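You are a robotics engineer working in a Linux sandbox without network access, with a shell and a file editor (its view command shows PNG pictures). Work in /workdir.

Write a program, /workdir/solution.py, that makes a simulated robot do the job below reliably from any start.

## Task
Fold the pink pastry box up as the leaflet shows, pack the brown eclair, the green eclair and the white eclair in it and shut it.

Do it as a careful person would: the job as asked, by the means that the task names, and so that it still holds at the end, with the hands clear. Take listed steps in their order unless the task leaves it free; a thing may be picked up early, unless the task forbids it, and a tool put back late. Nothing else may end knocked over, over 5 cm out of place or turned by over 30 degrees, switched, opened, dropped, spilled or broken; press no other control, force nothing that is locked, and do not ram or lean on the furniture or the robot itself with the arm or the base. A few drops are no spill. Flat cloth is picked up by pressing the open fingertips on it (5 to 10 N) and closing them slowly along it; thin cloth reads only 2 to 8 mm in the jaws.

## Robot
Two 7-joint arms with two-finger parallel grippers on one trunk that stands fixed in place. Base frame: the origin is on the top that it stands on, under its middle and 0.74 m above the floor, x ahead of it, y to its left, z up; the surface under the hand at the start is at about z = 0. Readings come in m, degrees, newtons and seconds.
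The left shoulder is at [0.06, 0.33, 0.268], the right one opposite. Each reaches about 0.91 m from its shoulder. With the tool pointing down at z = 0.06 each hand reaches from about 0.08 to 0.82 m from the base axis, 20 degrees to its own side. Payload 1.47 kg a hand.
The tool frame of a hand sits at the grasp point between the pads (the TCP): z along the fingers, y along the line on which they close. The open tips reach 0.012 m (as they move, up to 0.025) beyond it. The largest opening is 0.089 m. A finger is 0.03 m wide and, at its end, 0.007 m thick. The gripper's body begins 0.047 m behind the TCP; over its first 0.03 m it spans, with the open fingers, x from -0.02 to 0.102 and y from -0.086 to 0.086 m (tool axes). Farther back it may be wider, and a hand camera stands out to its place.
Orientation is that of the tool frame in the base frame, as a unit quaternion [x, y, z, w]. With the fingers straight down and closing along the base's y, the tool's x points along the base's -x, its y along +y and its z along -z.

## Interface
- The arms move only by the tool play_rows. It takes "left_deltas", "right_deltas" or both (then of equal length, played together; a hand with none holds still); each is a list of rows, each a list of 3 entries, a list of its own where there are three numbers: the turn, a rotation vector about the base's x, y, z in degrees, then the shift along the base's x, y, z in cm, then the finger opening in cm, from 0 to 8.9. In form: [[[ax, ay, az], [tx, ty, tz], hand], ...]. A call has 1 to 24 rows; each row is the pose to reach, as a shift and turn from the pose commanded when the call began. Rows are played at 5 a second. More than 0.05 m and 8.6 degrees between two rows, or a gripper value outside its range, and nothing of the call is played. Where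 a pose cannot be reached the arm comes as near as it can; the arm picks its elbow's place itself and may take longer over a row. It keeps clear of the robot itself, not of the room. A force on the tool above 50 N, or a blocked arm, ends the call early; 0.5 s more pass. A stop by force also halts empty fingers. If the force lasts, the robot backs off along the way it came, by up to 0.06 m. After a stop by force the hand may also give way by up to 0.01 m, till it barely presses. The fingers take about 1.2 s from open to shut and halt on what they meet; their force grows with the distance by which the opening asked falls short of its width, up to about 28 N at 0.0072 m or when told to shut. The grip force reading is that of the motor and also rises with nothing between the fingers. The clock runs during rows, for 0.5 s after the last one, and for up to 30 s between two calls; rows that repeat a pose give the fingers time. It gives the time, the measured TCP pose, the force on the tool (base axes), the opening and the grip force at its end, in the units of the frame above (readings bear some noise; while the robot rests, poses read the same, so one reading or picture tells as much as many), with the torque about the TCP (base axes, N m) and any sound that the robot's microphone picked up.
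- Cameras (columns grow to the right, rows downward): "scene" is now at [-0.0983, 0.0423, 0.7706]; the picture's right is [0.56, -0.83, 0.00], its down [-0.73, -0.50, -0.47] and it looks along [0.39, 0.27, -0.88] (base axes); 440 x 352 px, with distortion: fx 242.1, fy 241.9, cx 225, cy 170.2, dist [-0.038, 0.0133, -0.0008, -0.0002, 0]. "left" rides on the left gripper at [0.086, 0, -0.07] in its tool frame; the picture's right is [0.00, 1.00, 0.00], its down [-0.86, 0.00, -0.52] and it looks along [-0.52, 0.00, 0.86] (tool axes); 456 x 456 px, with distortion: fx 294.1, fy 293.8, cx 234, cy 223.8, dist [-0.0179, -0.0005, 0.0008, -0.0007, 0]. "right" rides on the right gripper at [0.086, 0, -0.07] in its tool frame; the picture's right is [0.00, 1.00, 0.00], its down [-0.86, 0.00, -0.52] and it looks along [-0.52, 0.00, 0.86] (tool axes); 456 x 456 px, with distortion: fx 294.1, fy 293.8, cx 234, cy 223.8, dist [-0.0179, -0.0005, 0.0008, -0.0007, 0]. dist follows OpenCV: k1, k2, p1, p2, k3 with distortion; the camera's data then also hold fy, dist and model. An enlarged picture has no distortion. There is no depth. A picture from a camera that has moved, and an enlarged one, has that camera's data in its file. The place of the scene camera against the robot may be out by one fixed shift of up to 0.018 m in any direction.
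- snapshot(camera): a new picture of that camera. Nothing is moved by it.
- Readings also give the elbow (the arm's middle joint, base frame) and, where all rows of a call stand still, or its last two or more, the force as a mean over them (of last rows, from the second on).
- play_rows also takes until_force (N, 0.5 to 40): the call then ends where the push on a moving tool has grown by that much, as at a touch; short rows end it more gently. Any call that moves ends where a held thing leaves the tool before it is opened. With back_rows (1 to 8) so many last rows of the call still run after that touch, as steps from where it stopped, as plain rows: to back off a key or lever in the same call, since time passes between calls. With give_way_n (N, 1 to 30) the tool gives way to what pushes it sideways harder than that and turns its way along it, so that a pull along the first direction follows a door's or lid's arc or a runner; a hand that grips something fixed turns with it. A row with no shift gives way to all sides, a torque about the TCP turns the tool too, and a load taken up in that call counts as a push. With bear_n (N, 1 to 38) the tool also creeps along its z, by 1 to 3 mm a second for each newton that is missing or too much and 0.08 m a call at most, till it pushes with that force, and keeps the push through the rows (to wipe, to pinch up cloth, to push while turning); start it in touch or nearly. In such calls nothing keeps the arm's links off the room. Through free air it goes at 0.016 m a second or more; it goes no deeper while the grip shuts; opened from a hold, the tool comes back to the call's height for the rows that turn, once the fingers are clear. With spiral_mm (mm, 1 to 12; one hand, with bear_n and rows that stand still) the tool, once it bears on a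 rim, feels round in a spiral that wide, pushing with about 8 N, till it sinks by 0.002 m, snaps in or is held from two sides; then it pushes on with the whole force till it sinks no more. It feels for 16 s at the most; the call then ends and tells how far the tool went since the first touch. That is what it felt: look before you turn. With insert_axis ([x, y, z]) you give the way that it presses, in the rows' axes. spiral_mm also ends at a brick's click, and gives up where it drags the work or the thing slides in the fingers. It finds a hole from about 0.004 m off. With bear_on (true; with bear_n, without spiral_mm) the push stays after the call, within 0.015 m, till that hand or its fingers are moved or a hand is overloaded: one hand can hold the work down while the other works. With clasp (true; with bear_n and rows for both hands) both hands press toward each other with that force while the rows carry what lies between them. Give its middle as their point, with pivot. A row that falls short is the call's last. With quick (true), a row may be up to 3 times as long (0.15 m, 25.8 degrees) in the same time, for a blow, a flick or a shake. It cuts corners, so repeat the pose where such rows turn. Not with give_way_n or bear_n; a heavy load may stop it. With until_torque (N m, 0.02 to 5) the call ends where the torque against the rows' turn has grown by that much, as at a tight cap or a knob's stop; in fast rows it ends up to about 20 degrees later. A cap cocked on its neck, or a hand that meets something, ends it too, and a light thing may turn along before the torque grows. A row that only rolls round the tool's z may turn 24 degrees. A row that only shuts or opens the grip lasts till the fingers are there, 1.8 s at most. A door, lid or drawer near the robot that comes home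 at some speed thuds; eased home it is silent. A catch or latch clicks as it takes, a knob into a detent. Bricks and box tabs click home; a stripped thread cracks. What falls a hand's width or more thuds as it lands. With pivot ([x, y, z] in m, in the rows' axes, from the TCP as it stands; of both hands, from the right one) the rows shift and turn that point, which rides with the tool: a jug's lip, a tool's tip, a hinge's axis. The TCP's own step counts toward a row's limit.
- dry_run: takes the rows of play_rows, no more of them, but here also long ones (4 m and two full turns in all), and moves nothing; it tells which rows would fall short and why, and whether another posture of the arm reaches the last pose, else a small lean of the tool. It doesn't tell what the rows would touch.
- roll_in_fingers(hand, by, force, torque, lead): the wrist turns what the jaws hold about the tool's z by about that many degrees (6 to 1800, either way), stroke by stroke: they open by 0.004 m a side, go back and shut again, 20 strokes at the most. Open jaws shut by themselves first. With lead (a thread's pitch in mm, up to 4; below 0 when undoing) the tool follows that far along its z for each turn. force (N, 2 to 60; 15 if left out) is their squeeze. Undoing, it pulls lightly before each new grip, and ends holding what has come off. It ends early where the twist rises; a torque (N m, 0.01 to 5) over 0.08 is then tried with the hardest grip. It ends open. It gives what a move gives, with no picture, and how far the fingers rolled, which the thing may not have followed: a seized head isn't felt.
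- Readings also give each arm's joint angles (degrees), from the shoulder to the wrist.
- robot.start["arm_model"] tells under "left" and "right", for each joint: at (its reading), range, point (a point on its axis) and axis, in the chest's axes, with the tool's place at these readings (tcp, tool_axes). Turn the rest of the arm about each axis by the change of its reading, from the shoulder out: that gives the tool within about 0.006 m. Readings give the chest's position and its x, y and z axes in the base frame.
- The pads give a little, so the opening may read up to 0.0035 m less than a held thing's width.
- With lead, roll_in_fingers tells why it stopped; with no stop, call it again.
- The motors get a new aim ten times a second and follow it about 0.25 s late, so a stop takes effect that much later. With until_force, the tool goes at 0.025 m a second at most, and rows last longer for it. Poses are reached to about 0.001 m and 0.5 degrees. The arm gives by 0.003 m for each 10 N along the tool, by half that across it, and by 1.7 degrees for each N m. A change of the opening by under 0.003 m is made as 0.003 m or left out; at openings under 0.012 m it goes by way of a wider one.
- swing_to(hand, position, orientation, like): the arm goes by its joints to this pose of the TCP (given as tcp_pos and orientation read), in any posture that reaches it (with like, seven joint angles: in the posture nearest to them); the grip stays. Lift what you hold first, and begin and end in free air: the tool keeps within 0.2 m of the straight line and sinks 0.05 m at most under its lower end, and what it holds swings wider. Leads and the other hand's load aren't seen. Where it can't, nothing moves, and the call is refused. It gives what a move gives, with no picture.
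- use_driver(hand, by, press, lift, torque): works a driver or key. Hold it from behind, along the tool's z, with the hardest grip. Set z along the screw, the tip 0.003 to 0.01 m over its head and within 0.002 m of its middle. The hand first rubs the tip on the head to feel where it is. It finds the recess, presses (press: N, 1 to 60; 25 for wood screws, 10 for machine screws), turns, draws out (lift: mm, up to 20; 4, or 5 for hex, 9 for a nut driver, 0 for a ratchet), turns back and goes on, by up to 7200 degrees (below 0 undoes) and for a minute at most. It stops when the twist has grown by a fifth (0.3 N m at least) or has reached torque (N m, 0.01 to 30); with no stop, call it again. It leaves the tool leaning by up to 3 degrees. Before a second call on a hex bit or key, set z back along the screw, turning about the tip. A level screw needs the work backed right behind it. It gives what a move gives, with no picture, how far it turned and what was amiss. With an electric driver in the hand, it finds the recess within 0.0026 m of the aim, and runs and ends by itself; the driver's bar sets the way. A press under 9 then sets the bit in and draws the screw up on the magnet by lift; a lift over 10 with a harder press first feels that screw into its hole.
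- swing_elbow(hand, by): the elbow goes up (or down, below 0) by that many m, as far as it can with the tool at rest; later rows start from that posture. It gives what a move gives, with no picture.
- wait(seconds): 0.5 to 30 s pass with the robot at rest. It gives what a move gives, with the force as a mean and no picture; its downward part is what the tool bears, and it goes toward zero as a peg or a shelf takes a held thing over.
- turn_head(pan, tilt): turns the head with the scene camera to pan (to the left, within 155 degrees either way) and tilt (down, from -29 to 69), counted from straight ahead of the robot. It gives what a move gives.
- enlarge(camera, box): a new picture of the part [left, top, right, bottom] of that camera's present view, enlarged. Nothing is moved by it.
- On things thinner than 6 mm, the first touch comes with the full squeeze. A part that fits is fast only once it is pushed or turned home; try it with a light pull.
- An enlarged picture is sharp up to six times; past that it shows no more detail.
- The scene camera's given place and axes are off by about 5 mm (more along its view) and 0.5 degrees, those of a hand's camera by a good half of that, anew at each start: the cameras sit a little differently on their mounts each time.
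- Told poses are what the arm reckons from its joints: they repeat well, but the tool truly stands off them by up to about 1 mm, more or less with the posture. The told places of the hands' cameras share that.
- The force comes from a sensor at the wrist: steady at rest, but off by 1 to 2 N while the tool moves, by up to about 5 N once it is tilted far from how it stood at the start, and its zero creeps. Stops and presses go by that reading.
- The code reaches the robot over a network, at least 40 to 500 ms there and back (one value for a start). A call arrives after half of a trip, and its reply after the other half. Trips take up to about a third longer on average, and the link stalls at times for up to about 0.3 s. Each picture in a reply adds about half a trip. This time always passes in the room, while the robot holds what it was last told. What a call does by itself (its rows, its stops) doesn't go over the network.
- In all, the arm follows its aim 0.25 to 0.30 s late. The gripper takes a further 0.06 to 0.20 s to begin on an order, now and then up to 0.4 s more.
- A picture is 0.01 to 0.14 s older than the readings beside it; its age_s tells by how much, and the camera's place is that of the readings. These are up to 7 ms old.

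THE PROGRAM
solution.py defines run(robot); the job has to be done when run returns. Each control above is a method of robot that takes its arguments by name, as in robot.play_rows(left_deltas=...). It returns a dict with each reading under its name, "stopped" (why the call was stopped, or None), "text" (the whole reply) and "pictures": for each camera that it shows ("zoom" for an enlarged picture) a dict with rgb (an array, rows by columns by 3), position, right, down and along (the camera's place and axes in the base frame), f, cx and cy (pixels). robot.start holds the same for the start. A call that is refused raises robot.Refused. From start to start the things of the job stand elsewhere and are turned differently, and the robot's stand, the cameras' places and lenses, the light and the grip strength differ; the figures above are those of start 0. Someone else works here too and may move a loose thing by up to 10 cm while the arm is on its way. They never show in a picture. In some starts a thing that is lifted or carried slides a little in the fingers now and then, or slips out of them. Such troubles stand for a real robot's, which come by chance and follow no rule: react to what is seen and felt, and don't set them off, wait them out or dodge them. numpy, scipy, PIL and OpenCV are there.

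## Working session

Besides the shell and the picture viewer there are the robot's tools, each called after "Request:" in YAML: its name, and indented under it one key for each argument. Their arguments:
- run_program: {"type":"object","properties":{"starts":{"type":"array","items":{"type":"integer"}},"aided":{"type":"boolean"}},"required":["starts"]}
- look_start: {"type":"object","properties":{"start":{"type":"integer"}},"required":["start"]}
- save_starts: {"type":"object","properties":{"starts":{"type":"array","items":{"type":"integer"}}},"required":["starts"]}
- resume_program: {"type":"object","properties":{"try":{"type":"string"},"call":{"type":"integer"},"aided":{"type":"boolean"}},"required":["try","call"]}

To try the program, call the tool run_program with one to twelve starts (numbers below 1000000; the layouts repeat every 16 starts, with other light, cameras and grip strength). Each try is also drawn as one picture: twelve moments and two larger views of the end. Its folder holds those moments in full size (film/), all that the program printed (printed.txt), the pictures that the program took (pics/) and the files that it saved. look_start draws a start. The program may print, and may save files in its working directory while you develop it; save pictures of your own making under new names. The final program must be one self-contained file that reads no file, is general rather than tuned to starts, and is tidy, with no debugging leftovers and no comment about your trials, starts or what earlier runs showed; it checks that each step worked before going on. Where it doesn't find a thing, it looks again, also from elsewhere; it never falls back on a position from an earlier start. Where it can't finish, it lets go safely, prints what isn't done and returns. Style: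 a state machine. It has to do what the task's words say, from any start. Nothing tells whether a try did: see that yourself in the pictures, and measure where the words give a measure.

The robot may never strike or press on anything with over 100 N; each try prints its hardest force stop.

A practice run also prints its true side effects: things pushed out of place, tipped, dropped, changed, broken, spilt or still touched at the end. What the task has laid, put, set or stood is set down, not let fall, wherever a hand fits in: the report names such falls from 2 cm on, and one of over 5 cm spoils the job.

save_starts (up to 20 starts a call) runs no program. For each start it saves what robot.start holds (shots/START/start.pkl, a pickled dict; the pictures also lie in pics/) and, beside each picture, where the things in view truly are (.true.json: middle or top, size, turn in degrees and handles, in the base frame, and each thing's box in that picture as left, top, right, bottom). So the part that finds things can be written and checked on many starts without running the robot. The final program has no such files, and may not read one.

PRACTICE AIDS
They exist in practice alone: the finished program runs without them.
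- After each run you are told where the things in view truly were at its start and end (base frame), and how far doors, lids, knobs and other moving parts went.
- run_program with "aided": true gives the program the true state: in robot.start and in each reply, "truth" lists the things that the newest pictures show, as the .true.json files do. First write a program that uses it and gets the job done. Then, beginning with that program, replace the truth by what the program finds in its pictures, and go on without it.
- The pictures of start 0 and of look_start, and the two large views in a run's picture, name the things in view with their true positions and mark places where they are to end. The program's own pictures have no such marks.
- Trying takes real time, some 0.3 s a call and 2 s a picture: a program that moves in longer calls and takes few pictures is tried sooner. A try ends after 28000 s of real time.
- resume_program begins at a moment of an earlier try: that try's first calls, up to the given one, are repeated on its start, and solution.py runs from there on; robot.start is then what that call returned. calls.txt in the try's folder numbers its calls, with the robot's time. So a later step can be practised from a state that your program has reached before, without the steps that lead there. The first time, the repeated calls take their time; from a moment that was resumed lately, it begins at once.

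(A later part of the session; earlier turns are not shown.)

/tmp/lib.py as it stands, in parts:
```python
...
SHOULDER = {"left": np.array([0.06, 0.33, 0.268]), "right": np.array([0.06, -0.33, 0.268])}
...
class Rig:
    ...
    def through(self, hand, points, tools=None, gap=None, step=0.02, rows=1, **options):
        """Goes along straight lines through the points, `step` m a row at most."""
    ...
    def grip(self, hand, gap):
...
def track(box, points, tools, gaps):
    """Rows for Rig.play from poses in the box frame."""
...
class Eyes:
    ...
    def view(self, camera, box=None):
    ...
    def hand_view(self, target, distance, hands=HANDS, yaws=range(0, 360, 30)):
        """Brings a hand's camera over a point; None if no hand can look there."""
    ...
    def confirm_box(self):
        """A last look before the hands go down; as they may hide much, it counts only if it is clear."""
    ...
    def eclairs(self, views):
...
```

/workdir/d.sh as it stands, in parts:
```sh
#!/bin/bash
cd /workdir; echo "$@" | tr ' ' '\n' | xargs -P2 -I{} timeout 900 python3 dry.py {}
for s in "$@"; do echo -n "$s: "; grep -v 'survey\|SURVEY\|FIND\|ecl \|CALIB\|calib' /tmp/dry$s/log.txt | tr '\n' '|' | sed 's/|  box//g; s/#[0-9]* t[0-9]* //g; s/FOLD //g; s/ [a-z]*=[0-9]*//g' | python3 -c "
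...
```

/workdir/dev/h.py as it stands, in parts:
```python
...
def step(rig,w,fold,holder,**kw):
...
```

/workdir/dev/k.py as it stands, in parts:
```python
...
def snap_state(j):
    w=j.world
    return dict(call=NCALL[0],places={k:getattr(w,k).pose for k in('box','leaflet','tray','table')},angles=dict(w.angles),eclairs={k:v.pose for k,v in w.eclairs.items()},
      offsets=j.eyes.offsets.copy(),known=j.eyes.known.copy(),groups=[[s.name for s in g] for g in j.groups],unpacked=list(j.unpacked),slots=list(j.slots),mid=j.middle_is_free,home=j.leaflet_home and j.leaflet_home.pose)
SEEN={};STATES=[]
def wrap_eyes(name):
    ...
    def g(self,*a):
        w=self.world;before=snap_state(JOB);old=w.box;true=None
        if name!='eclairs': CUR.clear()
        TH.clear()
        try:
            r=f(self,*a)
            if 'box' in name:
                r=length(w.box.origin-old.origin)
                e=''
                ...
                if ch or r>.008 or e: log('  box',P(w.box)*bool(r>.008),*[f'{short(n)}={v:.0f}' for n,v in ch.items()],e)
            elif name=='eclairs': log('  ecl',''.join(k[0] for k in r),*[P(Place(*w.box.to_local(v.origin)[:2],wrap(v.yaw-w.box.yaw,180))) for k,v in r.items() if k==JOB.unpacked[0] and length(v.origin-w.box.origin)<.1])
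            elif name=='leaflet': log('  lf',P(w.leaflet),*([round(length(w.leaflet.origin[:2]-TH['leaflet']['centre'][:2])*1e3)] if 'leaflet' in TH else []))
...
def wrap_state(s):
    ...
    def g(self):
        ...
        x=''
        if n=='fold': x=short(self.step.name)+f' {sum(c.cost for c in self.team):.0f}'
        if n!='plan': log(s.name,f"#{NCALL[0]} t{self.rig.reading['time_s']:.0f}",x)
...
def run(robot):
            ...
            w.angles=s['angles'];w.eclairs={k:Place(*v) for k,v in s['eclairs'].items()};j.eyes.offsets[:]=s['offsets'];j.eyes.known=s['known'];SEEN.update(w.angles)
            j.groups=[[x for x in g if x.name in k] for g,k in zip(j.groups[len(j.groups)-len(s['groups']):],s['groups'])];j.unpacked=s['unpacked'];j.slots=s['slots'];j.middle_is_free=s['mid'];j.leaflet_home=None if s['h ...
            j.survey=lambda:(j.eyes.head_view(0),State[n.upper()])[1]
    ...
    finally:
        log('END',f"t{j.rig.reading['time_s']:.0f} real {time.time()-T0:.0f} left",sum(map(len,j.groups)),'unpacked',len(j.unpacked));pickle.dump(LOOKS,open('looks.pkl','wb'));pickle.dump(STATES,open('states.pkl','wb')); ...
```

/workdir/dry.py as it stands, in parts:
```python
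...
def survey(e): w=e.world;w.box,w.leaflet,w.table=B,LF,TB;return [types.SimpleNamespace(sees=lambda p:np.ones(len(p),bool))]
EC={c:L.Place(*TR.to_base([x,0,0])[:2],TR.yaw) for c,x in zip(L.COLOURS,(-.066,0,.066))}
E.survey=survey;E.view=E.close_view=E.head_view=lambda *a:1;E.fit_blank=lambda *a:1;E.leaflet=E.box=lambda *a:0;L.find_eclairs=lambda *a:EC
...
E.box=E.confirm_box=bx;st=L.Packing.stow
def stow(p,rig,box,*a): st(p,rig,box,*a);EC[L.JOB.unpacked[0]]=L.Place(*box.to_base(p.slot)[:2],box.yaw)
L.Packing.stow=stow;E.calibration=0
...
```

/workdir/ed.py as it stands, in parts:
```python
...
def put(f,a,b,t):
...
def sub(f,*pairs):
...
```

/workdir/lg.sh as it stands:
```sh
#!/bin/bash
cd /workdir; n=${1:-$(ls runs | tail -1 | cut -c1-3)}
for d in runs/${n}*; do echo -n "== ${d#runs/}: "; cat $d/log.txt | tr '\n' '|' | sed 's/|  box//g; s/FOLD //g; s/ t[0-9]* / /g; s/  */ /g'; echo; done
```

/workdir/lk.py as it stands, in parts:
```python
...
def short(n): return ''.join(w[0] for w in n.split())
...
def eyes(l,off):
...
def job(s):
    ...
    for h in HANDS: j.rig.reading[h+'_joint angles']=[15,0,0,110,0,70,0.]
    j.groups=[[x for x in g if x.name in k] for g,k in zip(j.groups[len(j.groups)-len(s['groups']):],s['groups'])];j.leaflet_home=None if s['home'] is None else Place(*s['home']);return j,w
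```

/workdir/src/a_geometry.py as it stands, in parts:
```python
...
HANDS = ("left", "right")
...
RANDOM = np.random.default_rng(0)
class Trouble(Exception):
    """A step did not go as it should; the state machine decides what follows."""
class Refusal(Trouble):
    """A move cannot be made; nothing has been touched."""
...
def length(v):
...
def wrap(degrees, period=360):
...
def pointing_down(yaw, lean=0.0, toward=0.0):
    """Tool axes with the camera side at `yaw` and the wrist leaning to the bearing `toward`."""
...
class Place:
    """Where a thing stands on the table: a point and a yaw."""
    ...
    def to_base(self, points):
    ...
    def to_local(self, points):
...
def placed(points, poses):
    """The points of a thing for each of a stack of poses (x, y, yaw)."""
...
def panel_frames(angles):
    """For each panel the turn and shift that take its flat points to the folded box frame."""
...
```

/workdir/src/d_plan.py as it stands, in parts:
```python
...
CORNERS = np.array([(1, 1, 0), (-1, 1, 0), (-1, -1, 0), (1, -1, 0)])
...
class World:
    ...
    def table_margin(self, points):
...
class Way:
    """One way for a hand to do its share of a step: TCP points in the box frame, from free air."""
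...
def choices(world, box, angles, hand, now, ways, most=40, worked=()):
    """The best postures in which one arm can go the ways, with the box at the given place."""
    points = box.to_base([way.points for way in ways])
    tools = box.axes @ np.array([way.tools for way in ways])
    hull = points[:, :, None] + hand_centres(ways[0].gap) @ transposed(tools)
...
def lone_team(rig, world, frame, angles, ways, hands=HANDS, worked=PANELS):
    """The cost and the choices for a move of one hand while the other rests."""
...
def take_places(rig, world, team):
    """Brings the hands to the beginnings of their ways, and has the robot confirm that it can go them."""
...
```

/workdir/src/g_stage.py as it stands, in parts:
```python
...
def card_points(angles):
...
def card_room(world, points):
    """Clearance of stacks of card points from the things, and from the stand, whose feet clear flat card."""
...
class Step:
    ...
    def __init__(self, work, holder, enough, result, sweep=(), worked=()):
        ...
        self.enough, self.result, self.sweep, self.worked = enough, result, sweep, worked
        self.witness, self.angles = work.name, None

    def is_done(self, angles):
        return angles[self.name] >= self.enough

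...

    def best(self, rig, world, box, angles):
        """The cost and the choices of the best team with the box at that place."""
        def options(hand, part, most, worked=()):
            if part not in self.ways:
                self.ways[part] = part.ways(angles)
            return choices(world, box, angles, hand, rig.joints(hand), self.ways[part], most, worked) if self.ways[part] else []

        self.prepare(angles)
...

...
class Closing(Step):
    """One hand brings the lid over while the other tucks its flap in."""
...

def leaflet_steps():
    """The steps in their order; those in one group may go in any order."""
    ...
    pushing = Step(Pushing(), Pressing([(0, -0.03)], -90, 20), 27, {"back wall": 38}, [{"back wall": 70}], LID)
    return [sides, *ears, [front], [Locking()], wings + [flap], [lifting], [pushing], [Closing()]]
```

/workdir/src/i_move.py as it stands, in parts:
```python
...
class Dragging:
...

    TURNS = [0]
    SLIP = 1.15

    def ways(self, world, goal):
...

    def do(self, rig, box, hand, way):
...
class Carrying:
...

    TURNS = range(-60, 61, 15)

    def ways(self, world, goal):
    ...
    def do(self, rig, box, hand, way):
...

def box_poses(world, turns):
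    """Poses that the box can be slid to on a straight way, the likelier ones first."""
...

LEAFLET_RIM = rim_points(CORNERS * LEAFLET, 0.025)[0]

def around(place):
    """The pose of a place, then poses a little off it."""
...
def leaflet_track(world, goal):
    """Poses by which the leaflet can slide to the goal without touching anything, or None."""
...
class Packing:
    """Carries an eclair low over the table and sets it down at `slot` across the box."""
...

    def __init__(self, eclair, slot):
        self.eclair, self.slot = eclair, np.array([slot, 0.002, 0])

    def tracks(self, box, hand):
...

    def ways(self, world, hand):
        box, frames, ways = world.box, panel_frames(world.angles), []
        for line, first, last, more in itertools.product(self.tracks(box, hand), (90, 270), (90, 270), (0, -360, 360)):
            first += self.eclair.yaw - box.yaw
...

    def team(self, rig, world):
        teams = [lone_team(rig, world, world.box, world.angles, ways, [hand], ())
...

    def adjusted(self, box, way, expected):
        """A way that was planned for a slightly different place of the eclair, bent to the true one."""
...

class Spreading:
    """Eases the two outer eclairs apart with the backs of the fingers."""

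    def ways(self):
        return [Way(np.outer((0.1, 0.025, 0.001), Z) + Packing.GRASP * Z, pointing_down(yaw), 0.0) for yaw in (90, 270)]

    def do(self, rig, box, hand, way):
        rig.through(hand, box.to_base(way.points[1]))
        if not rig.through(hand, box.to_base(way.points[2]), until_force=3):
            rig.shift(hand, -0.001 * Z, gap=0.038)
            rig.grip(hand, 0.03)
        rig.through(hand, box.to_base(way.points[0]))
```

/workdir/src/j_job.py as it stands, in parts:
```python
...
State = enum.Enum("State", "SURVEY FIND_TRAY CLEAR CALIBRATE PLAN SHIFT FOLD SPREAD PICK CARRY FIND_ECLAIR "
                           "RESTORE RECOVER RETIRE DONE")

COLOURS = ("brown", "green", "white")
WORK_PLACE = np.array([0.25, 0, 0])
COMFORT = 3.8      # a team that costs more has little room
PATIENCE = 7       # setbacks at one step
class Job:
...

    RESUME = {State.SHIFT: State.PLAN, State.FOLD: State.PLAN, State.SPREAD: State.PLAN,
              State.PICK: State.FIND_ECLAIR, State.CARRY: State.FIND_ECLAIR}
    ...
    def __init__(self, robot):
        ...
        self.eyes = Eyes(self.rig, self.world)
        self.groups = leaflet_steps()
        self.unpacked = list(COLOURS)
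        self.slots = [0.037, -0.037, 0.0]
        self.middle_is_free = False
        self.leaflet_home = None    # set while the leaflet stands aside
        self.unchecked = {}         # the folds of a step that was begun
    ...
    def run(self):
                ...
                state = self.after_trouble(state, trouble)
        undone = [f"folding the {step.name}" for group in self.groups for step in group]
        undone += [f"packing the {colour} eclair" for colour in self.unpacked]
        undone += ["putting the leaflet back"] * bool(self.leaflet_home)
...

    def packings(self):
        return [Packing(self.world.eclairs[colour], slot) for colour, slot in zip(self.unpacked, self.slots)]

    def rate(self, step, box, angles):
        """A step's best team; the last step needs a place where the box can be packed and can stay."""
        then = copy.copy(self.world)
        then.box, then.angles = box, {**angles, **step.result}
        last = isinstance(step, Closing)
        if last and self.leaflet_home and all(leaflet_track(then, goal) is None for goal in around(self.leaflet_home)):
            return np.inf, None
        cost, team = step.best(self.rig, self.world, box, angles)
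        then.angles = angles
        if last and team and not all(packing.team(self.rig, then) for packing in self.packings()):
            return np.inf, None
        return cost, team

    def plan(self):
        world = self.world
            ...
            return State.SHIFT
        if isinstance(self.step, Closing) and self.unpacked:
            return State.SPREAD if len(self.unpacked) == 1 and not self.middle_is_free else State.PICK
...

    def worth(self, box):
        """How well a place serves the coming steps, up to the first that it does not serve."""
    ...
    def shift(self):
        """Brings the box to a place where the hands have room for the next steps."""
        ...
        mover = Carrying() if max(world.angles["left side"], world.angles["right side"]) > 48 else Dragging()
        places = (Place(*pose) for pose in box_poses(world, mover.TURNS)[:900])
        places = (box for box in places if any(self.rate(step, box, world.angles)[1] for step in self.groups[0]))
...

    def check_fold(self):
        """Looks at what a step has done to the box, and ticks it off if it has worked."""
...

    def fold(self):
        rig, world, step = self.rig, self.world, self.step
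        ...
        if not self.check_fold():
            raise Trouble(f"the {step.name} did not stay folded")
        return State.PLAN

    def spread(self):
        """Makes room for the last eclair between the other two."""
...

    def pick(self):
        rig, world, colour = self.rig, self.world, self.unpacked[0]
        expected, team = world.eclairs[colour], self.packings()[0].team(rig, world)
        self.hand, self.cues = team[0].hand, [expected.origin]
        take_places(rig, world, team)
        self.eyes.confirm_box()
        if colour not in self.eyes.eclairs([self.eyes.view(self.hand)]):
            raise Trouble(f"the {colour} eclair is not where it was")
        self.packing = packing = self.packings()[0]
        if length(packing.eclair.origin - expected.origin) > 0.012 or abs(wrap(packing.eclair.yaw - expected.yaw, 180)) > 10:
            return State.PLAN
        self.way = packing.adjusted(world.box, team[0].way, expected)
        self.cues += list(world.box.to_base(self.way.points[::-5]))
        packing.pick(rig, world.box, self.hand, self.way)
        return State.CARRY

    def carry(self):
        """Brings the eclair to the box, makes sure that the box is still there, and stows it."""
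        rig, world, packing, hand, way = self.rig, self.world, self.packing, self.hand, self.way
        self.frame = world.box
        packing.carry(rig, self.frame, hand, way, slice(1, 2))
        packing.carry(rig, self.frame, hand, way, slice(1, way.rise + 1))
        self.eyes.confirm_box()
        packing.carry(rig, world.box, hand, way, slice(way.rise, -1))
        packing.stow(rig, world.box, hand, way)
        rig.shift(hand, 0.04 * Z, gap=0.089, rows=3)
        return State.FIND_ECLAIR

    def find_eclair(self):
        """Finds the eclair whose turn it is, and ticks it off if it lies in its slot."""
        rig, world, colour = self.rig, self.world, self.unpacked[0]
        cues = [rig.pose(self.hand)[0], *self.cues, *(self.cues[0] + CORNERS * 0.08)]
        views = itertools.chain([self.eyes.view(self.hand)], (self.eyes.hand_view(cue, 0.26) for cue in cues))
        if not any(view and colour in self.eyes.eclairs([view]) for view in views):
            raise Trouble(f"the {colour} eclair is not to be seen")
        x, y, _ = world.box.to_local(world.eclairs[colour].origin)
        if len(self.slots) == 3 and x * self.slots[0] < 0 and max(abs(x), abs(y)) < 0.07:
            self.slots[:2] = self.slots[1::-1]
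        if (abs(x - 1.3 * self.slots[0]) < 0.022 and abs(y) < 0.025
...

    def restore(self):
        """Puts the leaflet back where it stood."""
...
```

```bash
cd /workdir && python3 - <<'E'
from ed import *
put('src/i_move.py','def box_poses','LEAFLET_RIM =','''def box_poses(world, start, most_turn, count):
    """Poses that the box can be slid to from a pose on a straight way, the nearer ones mostly first."""
    poses = start + RANDOM.uniform(-1, 1, (40 * count, 3)) * (0.3, 0.3, most_turn)
    poses = poses[world.table_margin(placed(CORNERS * 0.05 + 0.01 * Y, poses)).min(1) > 0.01][:6 * count]
    card = card_points(world.angles)
    things, stand = card_room(world, Place(*start).to_base(card))
    for share in np.linspace(1, 0.1, 10):
        room = card_room(world, placed(card, start + (poses - start) * share))
        poses = poses[(room[0] > min(things - 0.003, 0.012)) & (room[1] > min(stand - 0.003, 0.005))]
    return poses[np.argsort(length((poses - start) * (1, 1, 0.002)) + RANDOM.uniform(0, 0.5, len(poses)))][:count]


def box_tracks(world, most_turn):
    """Places that the box can be slid to, each with the pose to go to first; at last by way of others."""
    direct = box_poses(world, world.box.pose, most_turn, 1200)
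    yield from ((Place(*pose), pose) for pose in direct)
    for via in direct[:-13:-1]:
        yield from ((Place(*pose), via) for pose in box_poses(world, via, most_turn, 150))


''')
sub('src/i_move.py','TURNS = [0]','MOST_TURN = 0','TURNS = range(-60, 61, 15)','MOST_TURN = 90',
'''    def __init__(self, eclair, slot):
        self.eclair, self.slot = eclair, np.array([slot, 0.002, 0])
''','''    result = {}

    def __init__(self, colour, slot):
        self.colour, self.slot = colour, np.array([slot, 0.002, 0])
        self.title = f"packing the {colour} eclair"

    def is_done(self, world):
        eclair = world.eclairs[self.colour]
        off = world.box.to_local(eclair.origin) - 1.3 * self.slot
        return np.abs(off).max() < 0.022 and abs(wrap(eclair.yaw - world.box.yaw, 180)) < 20
''','''        box, frames, ways = world.box, panel_frames(world.angles), []
''','''        frames, ways = panel_frames(angles), []
''','def ways(self, world, hand):','def ways(self, world, box, angles, hand):')
put('src/i_move.py','    def team(self','    def adjusted','''    def best(self, rig, world, box, angles):
        self.eclair = world.eclairs[self.colour]
        teams = [lone_team(rig, world, box, angles, self.ways(world, box, angles, hand), [hand], ())
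                 for hand in HANDS if length(self.eclair.origin - SHOULDER[hand]) < 0.85]
        return min(teams, key=lambda team: team[0], default=(np.inf, None))

''')
put('src/i_move.py','\nclass Spreading',None,'''

class Spreading:
    """Eases the two outer eclairs apart with the backs of the fingers."""

    title, result, witness = "making room for the last eclair", {}, None

    def is_done(self, world):
        return True

    def best(self, rig, world, box, angles):
        points = np.outer((0.1, 0.025, 0.001), Z) + Packing.GRASP * Z
        return lone_team(rig, world, box, angles, [Way(points, pointing_down(yaw), 0.0) for yaw in (90, 270)], worked=())

    def run(self, rig, world, team):
        hand, points = team[0].hand, world.box.to_base(team[0].way.points)
        rig.through(hand, points[1])
        if not rig.through(hand, points[2], until_force=3):
            rig.shift(hand, -0.001 * Z, gap=0.038)
            rig.grip(hand, 0.03)
        rig.through(hand, points[0])


def packing_steps():
    return [[Packing("brown", 0.037)], [Packing("green", -0.037)], [Spreading()], [Packing("white", 0)]]
''')
sub('src/g_stage.py',', [pushing], [Closing()]]',', [pushing]]','def leaflet_steps','def folding_steps',
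'''    def is_done(self, angles):
        return angles[self.name]''','''    def is_done(self, world):
        return world.angles[self.name]''','''    def is_done(self, angles):
        return angles["front wall"] > 83 and sum(angles[name]''','''    def is_done(self, world):
        return world.angles["front wall"] > 83 and sum(world.angles[name]''','''    def is_done(self, angles):
        return angles["back wall"] + angles["lid"]''','''    def is_done(self, world):
        return world.angles["back wall"] + world.angles["lid"]''',
'self.witness, self.angles = work.name, None','self.title, self.witness, self.angles = "folding the " + work.name, work.name, None',
', most, worked) if self.ways[part] else []',', most, worked)')
sub('src/d_plan.py','''    points = box.to_base([way.points for way in ways])
''','''    if not ways:
        return []
    points = box.to_base([way.points for way in ways])
''')
put('src/j_job.py','    def packings(self','    def plan','''    def rate(self, step, box, angles):
        """A step's best team; the box is shut only where it leaves the leaflet a way back."""
        cost, team = step.best(self.rig, self.world, box, angles)
        if team and isinstance(step, Closing) and self.leaflet_home:
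            then = copy.copy(self.world)
            then.box, then.angles = box, {**angles, **step.result}
            if all(leaflet_track(then, goal) is None for goal in around(self.leaflet_home)[:4]):
                return np.inf, None
        return cost, team

''')
put('src/j_job.py','        if isinstance(self.step, Closing) and self.unpacked','    def worth','''        return State.PICK if isinstance(self.step, Packing) else State.FOLD

''')
put('src/j_job.py','        places = (Place(*pose)','    def check_fold','''        tracks = itertools.chain(self.onward, box_tracks(world, mover.MOST_TURN))
        tracks = (track for track in tracks if any(self.rate(step, track[0], world.angles)[1] for step in self.groups[0]))
        tracks = [(world.box, None)] * bool(self.team) + list(itertools.islice(tracks, 16))
        self.onward = []
        for box, pose in sorted(tracks, key=lambda track: -self.worth(track[0])):
            if box is world.box:
                return State.PLAN
            team = lone_team(rig, world, world.box, world.angles, mover.ways(world, pose))[1]
            if team and self.shifts < 2 * PATIENCE:
                take_places(rig, world, team)
                self.eyes.confirm_box()
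                mover.do(rig, world.box, team[0].hand, team[0].way)
                world.box = Place(*pose)
                self.eyes.box()
                self.onward = [(box, box.pose)] * bool((box.pose != pose).any())
                return State.PLAN
        raise Trouble("no place on the table serves for the next step")

''')
put('src/j_job.py','    def spread(self','    def restore','''    def pick(self):
        rig, world, packing = self.rig, self.world, self.step
        hand, expected = self.team[0].hand, world.eclairs[packing.colour]
        self.cues = [expected.origin]
        take_places(rig, world, self.team)
        self.eyes.confirm_box()
        if packing.colour not in self.eyes.eclairs([self.eyes.view(hand)]):
            raise Trouble(f"the {packing.colour} eclair is not where it was")
        packing.eclair = eclair = world.eclairs[packing.colour]
        if length(eclair.origin - expected.origin) > 0.012 or abs(wrap(eclair.yaw - expected.yaw, 180)) > 10:
            raise Refusal(f"the {packing.colour} eclair has been moved")
        self.frame, self.way = world.box, packing.adjusted(world.box, self.team[0].way, expected)
        self.cues += list(world.box.to_base(self.way.points[::-5]))
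        packing.pick(rig, world.box, hand, self.way)
        return State.CARRY

    def carry(self):
        """Brings the eclair to the box, makes sure that the box is still there, and stows it."""
        rig, world, packing, hand, way = self.rig, self.world, self.step, self.team[0].hand, self.way
        packing.carry(rig, world.box, hand, way, slice(1, 2))
        packing.carry(rig, world.box, hand, way, slice(1, way.rise + 1))
        self.eyes.confirm_box()
        packing.carry(rig, world.box, hand, way, slice(way.rise, -1))
        packing.stow(rig, world.box, hand, way)
        rig.shift(hand, 0.04 * Z, gap=0.089, rows=3)
        return State.FIND_ECLAIR

    def find_eclair(self):
        """Finds the eclair whose turn it is, and ticks it off if it lies in its slot."""
        colour, hand = self.step.colour, self.team[0].hand
        cues = [self.rig.pose(hand)[0], *self.cues, *(self.cues[0] + CORNERS * 0.08)]
        views = itertools.chain([self.eyes.view(hand)], (self.eyes.hand_view(cue, 0.26) for cue in cues))
        if not any(view and colour in self.eyes.eclairs([view]) for view in views):
            raise Trouble(f"the {colour} eclair is not to be seen")
        self.tick_off()
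        return State.PLAN

''')
put('src/j_job.py','    def check_fold','    def fold','''    def tick_off(self):
        done = self.step.is_done(self.world)
        if done:
            self.groups[0].remove(self.step)
            self.shifts = self.setbacks = 0
            self.onward = []
        return done

    def check_fold(self):
        """Looks at what a step has done to the box, and tells whether it has worked."""
        self.eyes.box(self.unchecked, [self.step.witness])
        self.unchecked = {}
        return self.tick_off()

''')
sub('src/j_job.py',' SPREAD','',' State.SPREAD: State.PLAN,','','COLOURS = ("brown", "green", "white")\n','','''leaflet_steps()
        self.unpacked = list(COLOURS)
        self.slots = [0.037, -0.037, 0.0]
        self.middle_is_free = False
''','''folding_steps() + packing_steps() + [[Closing()]]
        self.onward = []            # the place that the box is on its way to
''','''[f"folding the {step.name}" for group in self.groups for step in group]
        undone += [f"packing the {colour} eclair" for colour in self.unpacked]''','[step.title for group in self.groups for step in group]',
'f"the {step.name} did not stay folded"','step.title + " has not worked"')
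sub('dev/k.py',"unpacked=list(j.unpacked),slots=list(j.slots),mid=j.middle_is_free,","","j.unpacked=s['unpacked'];j.slots=s['slots'];j.middle_is_free=s['mid'];","",",'unpacked',len(j.unpacked)","","[s.name for s in g]","[s.title for s in g]","x.name in k","x.title in k","k==JOB.unpacked[0] and ","","short(self.step.name)","short(self.step.title)[2:]")
sub('lk.py','x.name in k','x.title in k')
sub('dry.py','L.COLOURS','("brown","green","white")','L.JOB.unpacked[0]','p.colour')
sub('res.py',"'pack')","'pick')")
sub('d.sh','timeout 900','timeout 1500')
E
./build.sh k; (./d.sh 0 3 7 8 > /tmp/d.out 2>&1 &) ; sleep 5; cat /tmp/d.out
```

```text
(no output)
```

Request:
run_program:
  starts: [1,4]
  aided: true

```text
start 1: the program ran to its end; ended at 652 s after 361 calls; force stops 0; side effects: none; picture: runs/064_start1/film.png
truly, at the start (base frame, m): pink pastry box middle [0.204, -0.129, 0.002], turned -20.0 degrees; eclair middle [0.161, -0.476, 0.017], turned -180.0 degrees; pink pastry box inside top [0.205, -0.128, 0.003], turned -20.0 degrees; eclair middle [0.095, -0.48, 0.017], turned -177.0 degrees; eclair middle [0.029, -0.484, 0.017], turned -174.0 degrees; pink pastry box right back ear middle [0.332, -0.075, 0.002], turned to 0.0 degrees (shut 90.0, open 0.0); pink pastry box right lid wing middle [0.354, 0.016, 0.002], turned to 0.0 degrees (shut 90.0, open 0.0); pink pastry box right side middle [0.301, -0.164, 0.002], turned to -0.0 degrees (shut 90.0, open 0.0); pink pastry box lid middle [0.267, 0.044, 0.002], turned to 0.0 degrees (shut 90.0, open 0.0); pink pastry box back wall middle [0.236, -0.04, 0.002], turned to -0.0 degrees (shut 90.0, open 0.0); pink pastry box lid flap middle [0.296, 0.124, 0.002], turned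 to 0.0 degrees (shut 90.0, open 0.0); pink pastry box right front ear middle [0.268, -0.253, 0.002], turned to -0.0 degrees (shut 90.0, open 0.0); eclair tray middle [0.095, -0.48, 0.005], turned -177.0 degrees; pink pastry box left lid wing middle [0.182, 0.078, 0.002], turned to 0.0 degrees (shut 90.0, open 0.0); pink pastry box front wall middle [0.172, -0.219, 0.002], turned to -0.0 degrees (shut 90.0, open 0.0); pink pastry box left back ear middle [0.14, -0.006, 0.002], turned to 0.0 degrees (shut 90.0, open 0.0)
truly, at the end (base frame, m): pink pastry box middle [0.258, -0.105, 0.002], turned -4.0 degrees; pink pastry box inside top [0.258, -0.104, 0.003], turned -4.0 degrees; eclair middle [0.029, -0.484, 0.017], turned -174.0 degrees; pink pastry box wall top middle [0.253, -0.171, 0.053], turned to 90.2 degrees (shut 90.0, open 0.0); pink pastry box right front ear middle [0.3, -0.174, 0.026], turned to 89.6 degrees (shut 90.0, open 0.0); pink pastry box inner wall middle [0.254, -0.167, 0.027], turned to 89.0 degrees (shut 90.0, open 0.0); pink pastry box front wall middle [0.253, -0.175, 0.027], turned to 89.5 degrees (shut 90.0, open 0.0); pink pastry box left front ear middle [0.207, -0.168, 0.026], turned to 89.6 degrees (shut 90.0, open 0.0); pink pastry box left side middle [0.182, -0.101, 0.027], turned to 91.4 degrees (shut 90.0, open 0.0); pink pastry box right side middle [0.333, -0.11, 0.027], turned to 91.4 degrees (shut 90.0, open 0.0); pink pastry box right back ear middle [0.309, -0.039, 0.026], turned to 83.5 degrees (shut 90.0, open 0.0); pink pastry box left back ear middle [0.214, -0.032, 0.026], turned to 81.0 degrees (shut 90.0, open 0.0); pink pastry box back wall middle [0.263, -0.011, 0.002], turned to -0.0 degrees (shut 90.0, open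 0.0); pink pastry box lid middle [0.269, 0.079, 0.002], turned to 0.0 degrees (shut 90.0, open 0.0); pink pastry box left lid wing middle [0.178, 0.087, 0.002], turned to 0.0 degrees (shut 90.0, open 0.0); pink pastry box right lid wing middle [0.36, 0.076, 0.002], turned to 0.0 degrees (shut 90.0, open 0.0)
truly, parts that move: pink pastry box right back ear turns from 90 (shut) to 0 (open) degrees: 0 at the start, -2.7 to 91.2 on the way, 83.5 at the end; pink pastry box right lid wing turns from 90 (shut) to 0 (open) degrees: 0 at the start, 0 to 0 on the way, 0 at the end; pink pastry box right side turns from 90 (shut) to 0 (open) degrees: -0 at the start, -0 to 136.1 on the way, 91.4 at the end; pink pastry box lid turns from 90 (shut) to 0 (open) degrees: 0 at the start, -0.1 to 0.1 on the way, 0 at the end; pink pastry box back wall turns from 90 (shut) to 0 (open) degrees: -0 at the start, -1.1 to 1.2 on the way, -0 at the end; pink pastry box lid flap turns from 90 (shut) to 0 (open) degrees: 0 at the start, 0 to 0.1 on the way, 0.1 at the end; pink pastry box right front ear turns from 90 (shut) to 0 (open) degrees: -0 at the start, -2.7 to 120.4 on the way, 89.6 at the end; pink pastry box left lid wing turns from 90 (shut) to 0 (open) degrees: 0 at the start, 0 to 0.1 on the way, 0 at the end
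Not done: folding the inner wall, folding the left lid wing, folding the right lid wing, folding the lid flap, folding the back wall, folding the back wall, packing the brown eclair, packing the green eclair, making room for the last eclair, packing the white eclair, folding the lid

start 4: the program ran to its end; ended at 1112 s after 556 calls; force stops 0; side effects: none; picture: runs/064_start4/film.png
truly, at the start (base frame, m): pink pastry box middle [0.137, 0.196, 0.002], turned 179.0 degrees; eclair middle [0.2, 0.502, 0.017], turned 139.0 degrees; pink pastry box inside top [0.136, 0.195, 0.003], turned 179.0 degrees; eclair middle [0.148, 0.542, 0.017], turned 142.0 degrees; eclair middle [0.096, 0.583, 0.017], turned 145.0 degrees; door lever middle [-0.161, 0.886, 0.281], turned to -0.0 degrees (shut 0.0, open 40.0); leaflet middle [0.426, 0.26, 0.133], turned -93.0 degrees; eclair tray middle [0.148, 0.542, 0.005], turned 142.0 degrees; pink pastry box left back ear middle [0.237, 0.1, 0.002], turned to 0.0 degrees (shut 90.0, open 0.0); pink pastry box left lid wing middle [0.224, 0.007, 0.002], turned to 0.0 degrees (shut 90.0, open 0.0); pink pastry box left side middle [0.239, 0.194, 0.002], turned to -0.0 degrees (shut 90.0, open 0.0); pink pastry box back wall middle [0.135, 0.101, 0.002], turned to -0.0 degrees (shut 90.0, open 0.0); pink pastry box lid middle [0.133, 0.012, 0.002], turned to 0.0 degrees (shut 90.0, open 0.0); pink pastry box left front ear middle [0.24, 0.289, 0.002], turned to -0.0 degrees (shut 90.0, open 0.0); pink pastry box lid flap middle [0.131, -0.073, 0.002], turned to 0.0 degrees (shut 90.0, open 0.0)
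truly, at the end (base frame, m): pink pastry box middle [0.266, 0.181, 0.002], turned -124.0 degrees; eclair middle [0.245, 0.148, 0.016], turned 56.0 degrees; pink pastry box inside top [0.268, 0.18, 0.003], turned -124.0 degrees; pink pastry box right lid wing middle [0.355, 0.034, 0.085], turned to 85.2 degrees (shut 90.0, open 0.0); pink pastry box lid flap middle [0.448, 0.061, 0.125], turned to 46.4 degrees (shut 90.0, open 0.0); pink pastry box lid middle [0.403, 0.091, 0.067], turned to 1.7 degrees (shut 90.0, open 0.0); pink pastry box right back ear middle [0.297, 0.103, 0.027], turned to 84.5 degrees (shut 90.0, open 0.0); pink pastry box back wall middle [0.342, 0.131, 0.016], turned to 33.9 degrees (shut 90.0, open 0.0); pink pastry box left lid wing middle [0.436, 0.157, 0.085], turned to 84.7 degrees (shut 90.0, open 0.0); pink pastry box right side middle [0.224, 0.117, 0.027], turned to 89.2 degrees (shut 90.0, open 0.0); pink pastry box left back ear middle [0.351, 0.184, 0.028], turned to 83.6 degrees (shut 90.0, open 0.0); pink pastry box right front ear middle [0.185, 0.178, 0.027], turned to 89.6 degrees (shut 90.0, open 0.0); pink pastry box wall top middle [0.211, 0.218, 0.053], turned to 81.3 degrees (shut 90.0, open 0.0); pink pastry box left side middle [0.309, 0.246, 0.027], turned to 88.7 degrees (shut 90.0, open 0.0); pink pastry box inner wall middle [0.215, 0.216, 0.028], turned to 97.8 degrees (shut 90.0, open 0.0); pink pastry box front wall middle [0.209, 0.22, 0.027], turned to 89.5 degrees (shut 90.0, open 0.0)
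truly, parts that move: door lever turns from 0 (shut) to 40 (open) degrees: -0 at the start, -0 to -0 on the way, -0 at the end; pink pastry box left back ear turns from 90 (shut) to 0 (open) degrees: 0 at the start, -2.4 to 86.9 on the way, 83.6 at the end; pink pastry box left lid wing turns from 90 (shut) to 0 (open) degrees: 0 at the start, 0 to 160.7 on the way, 84.7 at the end; pink pastry box left side turns from 90 (shut) to 0 (open) degrees: -0 at the start, -0 to 135.8 on the way, 88.7 at the end; pink pastry box back wall turns from 90 (shut) to 0 (open) degrees: -0 at the start, -0.8 to 59.4 on the way, 33.9 at the end; pink pastry box lid turns from 90 (shut) to 0 (open) degrees: 0 at the start, -1.7 to 9.1 on the way, 1.7 at the end; pink pastry box left front ear turns from 90 (shut) to 0 (open) degrees: -0 at the start, -2.4 to 119.6 on the way, 89.9 at the end; pink pastry box lid flap turns from 90 (shut) to 0 (open) degrees: 0 at the start, 0 to 93.7 on the way, 46.4 at the end
Not done: packing the green eclair, making room for the last eclair, packing the white eclair, folding the lid, putting the leaflet back
```

```bash
cd /workdir && ./lg.sh; cat /tmp/d.out | tr -s ' '
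```

```text
== 064_start1: SURVEY #0 | (204 -131 -20.0) (-125 -284 89.2) (-40 -170 90.0)|FIND_TRAY #17 | ecl gb| ecl gb| ecl gb| ecl gb| ecl gb| ecl gb|TROUBLE the eclairs are not to be seen find_tray:2133|RECOVER #32 v5|FIND_TRAY #40 | ecl gb| ecl gb| ecl gb| ecl gb| ecl gb| ecl gb|TROUBLE the eclairs are not to be seen find_tray:2133|RECOVER #59 v5|FIND_TRAY #67 | ecl gbw|CLEAR #73 |CALIBRATE #73 |#93 rs 1 rs=71 |#116 ls 2 ls=70 |SHIFT #143 |#160 rbe 1 rbe=83 |#177 lbe 0 ls=64 lbe=81 |#193 rfe 1 rfe=75 |#209 lfe 2 lfe=70 |#227 fw 1 fw=50 iw=25 |#251 iw 2| heard click, click fw=89 wt=101 iw=10 ls=89 lfe=90 rs=90 rfe=91 ERRiw-90|TROUBLE folding the inner wall has not worked fold:2241|RECOVER #279 ERRiw-89|#282 iw 3 ERRiw-89 wt=23 iw=95 ERRwt-54|TROUBLE folding the inner wall has not worked fold:2241|RECOVER #315 ERRwt-54|#318 iw 4|TROUBLE an arm came to another posture than planned fold:2236 take_places:729 travel:2406 travel:719 swing:449|RECOVER #323 ERRwt-54|#326 iw 4 ERRwt-54 ERRwt-69|TROUBLE folding the inner wall has not worked fold:2241|END real 928 left 11|
== 064_start4: SURVEY #0 | (138 194 178.9) (429 256 -92.2) (345 170 -90.0)|FIND_TRAY #18 | ecl g| ecl gbw|CLEAR #25 | lf (427 263 -91.5) 3| lf (478 530 -97.5) 17|CALIBRATE #42 |#63 ls 2|TROUBLE an arm came to another posture than planned fold:2236 take_places:729 travel:2406 travel:719 swing:449|RECOVER #69 |#72 ls 2 ls=71 |SHIFT #100 |#123 rs 1 rs=71 |#146 lbe 1 ls=64 lbe=83 |#162 rbe 1 rs=63 rbe=82 |#178 lfe 1 lfe=74 |SHIFT #199 ls=71 |#217 rfe 1 rfe=73 v5|#240 fw 1 fw=50 iw=26 |#265 iw 2| heard click, click fw=89 wt=102 iw=86 ls=90 lfe=85 rs=89 rfe=84 |#293 lf 1 fw=84 lf=44 |#317 llw 1 llw=83 |#337 rlw 1 rlw=87 |#358 bw 1 bw=13 |#379 bw 1 fw=90 bw=35 ERRrfe-8|SHIFT #399 ERRrfe-8|PICK #418 | ecl gwb|CARRY #436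 |FIND_ECLAIR #447 | ecl g (39 1 -0.6)| ecl b (39 1 2.0)|PICK #451 | ecl b (39 3 -0.6)|TROUBLE the green eclair is not where it was pick:2251|RECOVER #459 |FIND_ECLAIR #462 | ecl b (39 1 -1.0)| ecl b (40 2 -0.6)| ecl b (40 2 1.3)| ecl w (40 1 0.9)| ecl b (40 -2 1.6)| ecl b (41 2 0.1)| ecl g (39 0 0.5)|PICK #492 | ecl b (39 3 -0.6)|TROUBLE the green eclair is not where it was pick:2251|RECOVER #500 fw=85 |FIND_ECLAIR #503 | ecl b (39 3 -0.2)| ecl b (39 1 1.3)| ecl b (39 1 1.3)| ecl w (39 1 0.5)| ecl b (40 3 -1.0)| ecl b (40 1 -2.1)| ecl g (39 3 0.9)|PICK #523 | ecl b (39 2 -1.0)|TROUBLE the green eclair is not where it was pick:2251|RECOVER #531 |FIND_ECLAIR #534 | ecl b (38 2 -0.6)| ecl b (39 1 1.3)| ecl b (39 1 1.3)| ecl w (38 1 -0.2)| ecl b (39 3 -0.2)| ecl b (40 2 -0.2)| ecl w (39 1 0.9)|TROUBLE the green eclair is not to be seen find_eclair:2277|END real 1406 left 4|
The box is folded, packed and shut.
The box is folded, packed and shut.
The box is folded, packed and shut.
Not done: packing the brown eclair, packing the green eclair, making room for the last eclair, packing the white eclair, folding the lid
0: (124 187 143.0) (281 16 -132.0) (301 105 -135.0)|CLEAR | lf (281 16 -132.0)| lf (499 417 -132.0)|ls 2 |SHIFT |rs 1 |lbe 1 |SHIFT |rbe 2 |rfe 1 |lfe 2 |fw 2 |iw 3 |lf 2 |rlw 2 |llw 2 |bw 2 |SHIFT |bw 3 |PICK |CARRY |PICK |CARRY |ftle 0|PICK |CARRY |SHIFT |l 2 |RESTORE | lf| lf| lf (290 8 -132.0)|RETIRE |END t762 real 267 left 0|
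3: (87 -156 -27.0) (-210 -169 78.5) (-155 -180 90.0)|CLEAR |SHIFT |ls 2 |rs 1 |SHIFT |rbe 2 |lbe 3 |rfe 1 |SHIFT |lfe 3 |fw 2 |iw 3 |llw 1 |rlw 2 |SHIFT |lf 2 |bw 2 |bw 2 |SHIFT |PICK |CARRY |SHIFT |PICK |CARRY |ftle 0|SHIFT |PICK |CARRY |SHIFT |l 2 |RESTORE |RETIRE |END t804 real 584 left 0|
7: (76 149 16.0) (-176 17 91.0) (-137 122 90.0)|CLEAR |rs 2 |SHIFT |ls 1 |rbe 2 |SHIFT |SHIFT |SHIFT |lbe 2 |SHIFT |rfe 1 |lfe 1 |fw 2 |SHIFT |iw 4 |lf 1 |SHIFT |llw 2 |rlw 4 |bw 2 |bw 2 |SHIFT |TROUBLE no place on the table serves for the next step shift:2218|RECOVER |SHIFT |TROUBLE no place on the table serves for the next step shift:2218|RECOVER |SHIFT |TROUBLE no place on the table serves for the next step shift:2218|RECOVER |SHIFT |TROUBLE no place on the table serves for the next step shift:2218|END t613 real 1037 left 5|
8: (98 137 126.0) (303 -37 -134.0) (301 105 -135.0)|CLEAR | lf (303 -37 -134.0)| lf (612 303 -134.0)|SHIFT |ls 2 |rs 1 |rbe 1 |SHIFT |lbe 1 |lfe 1 |rfe 1 |fw 1 |iw 3 |llw 3 |SHIFT |lf 2 |rlw 2 |bw 2 |SHIFT |bw 3 |PICK |CARRY |PICK |CARRY |ftle 0|PICK |CARRY |SHIFT |l 2 |RESTORE | lf| lf| lf (303 -37 -134.0)|RETIRE |END t755 real 333 left 0|
```

```bash
cd /workdir; ls; wc -l src/*.py
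```

```text
__pycache__
build.sh
d.sh
dev
dry.py
ed.py
fake.py
last.sh
lay.py
lays.py
lg.sh
lk.py
mk.sh
mont.py
pics
py
res.py
runs
shots
solution.py
src
start0
topdown.py
util.py
view
   192 src/a_geometry.py
   131 src/b_arm.py
   126 src/c_rig.py
   292 src/d_plan.py
   360 src/e_see.py
   380 src/f_fold.py
   140 src/g_stage.py
   167 src/h_eyes.py
   269 src/i_move.py
   256 src/j_job.py
  2313 total
```

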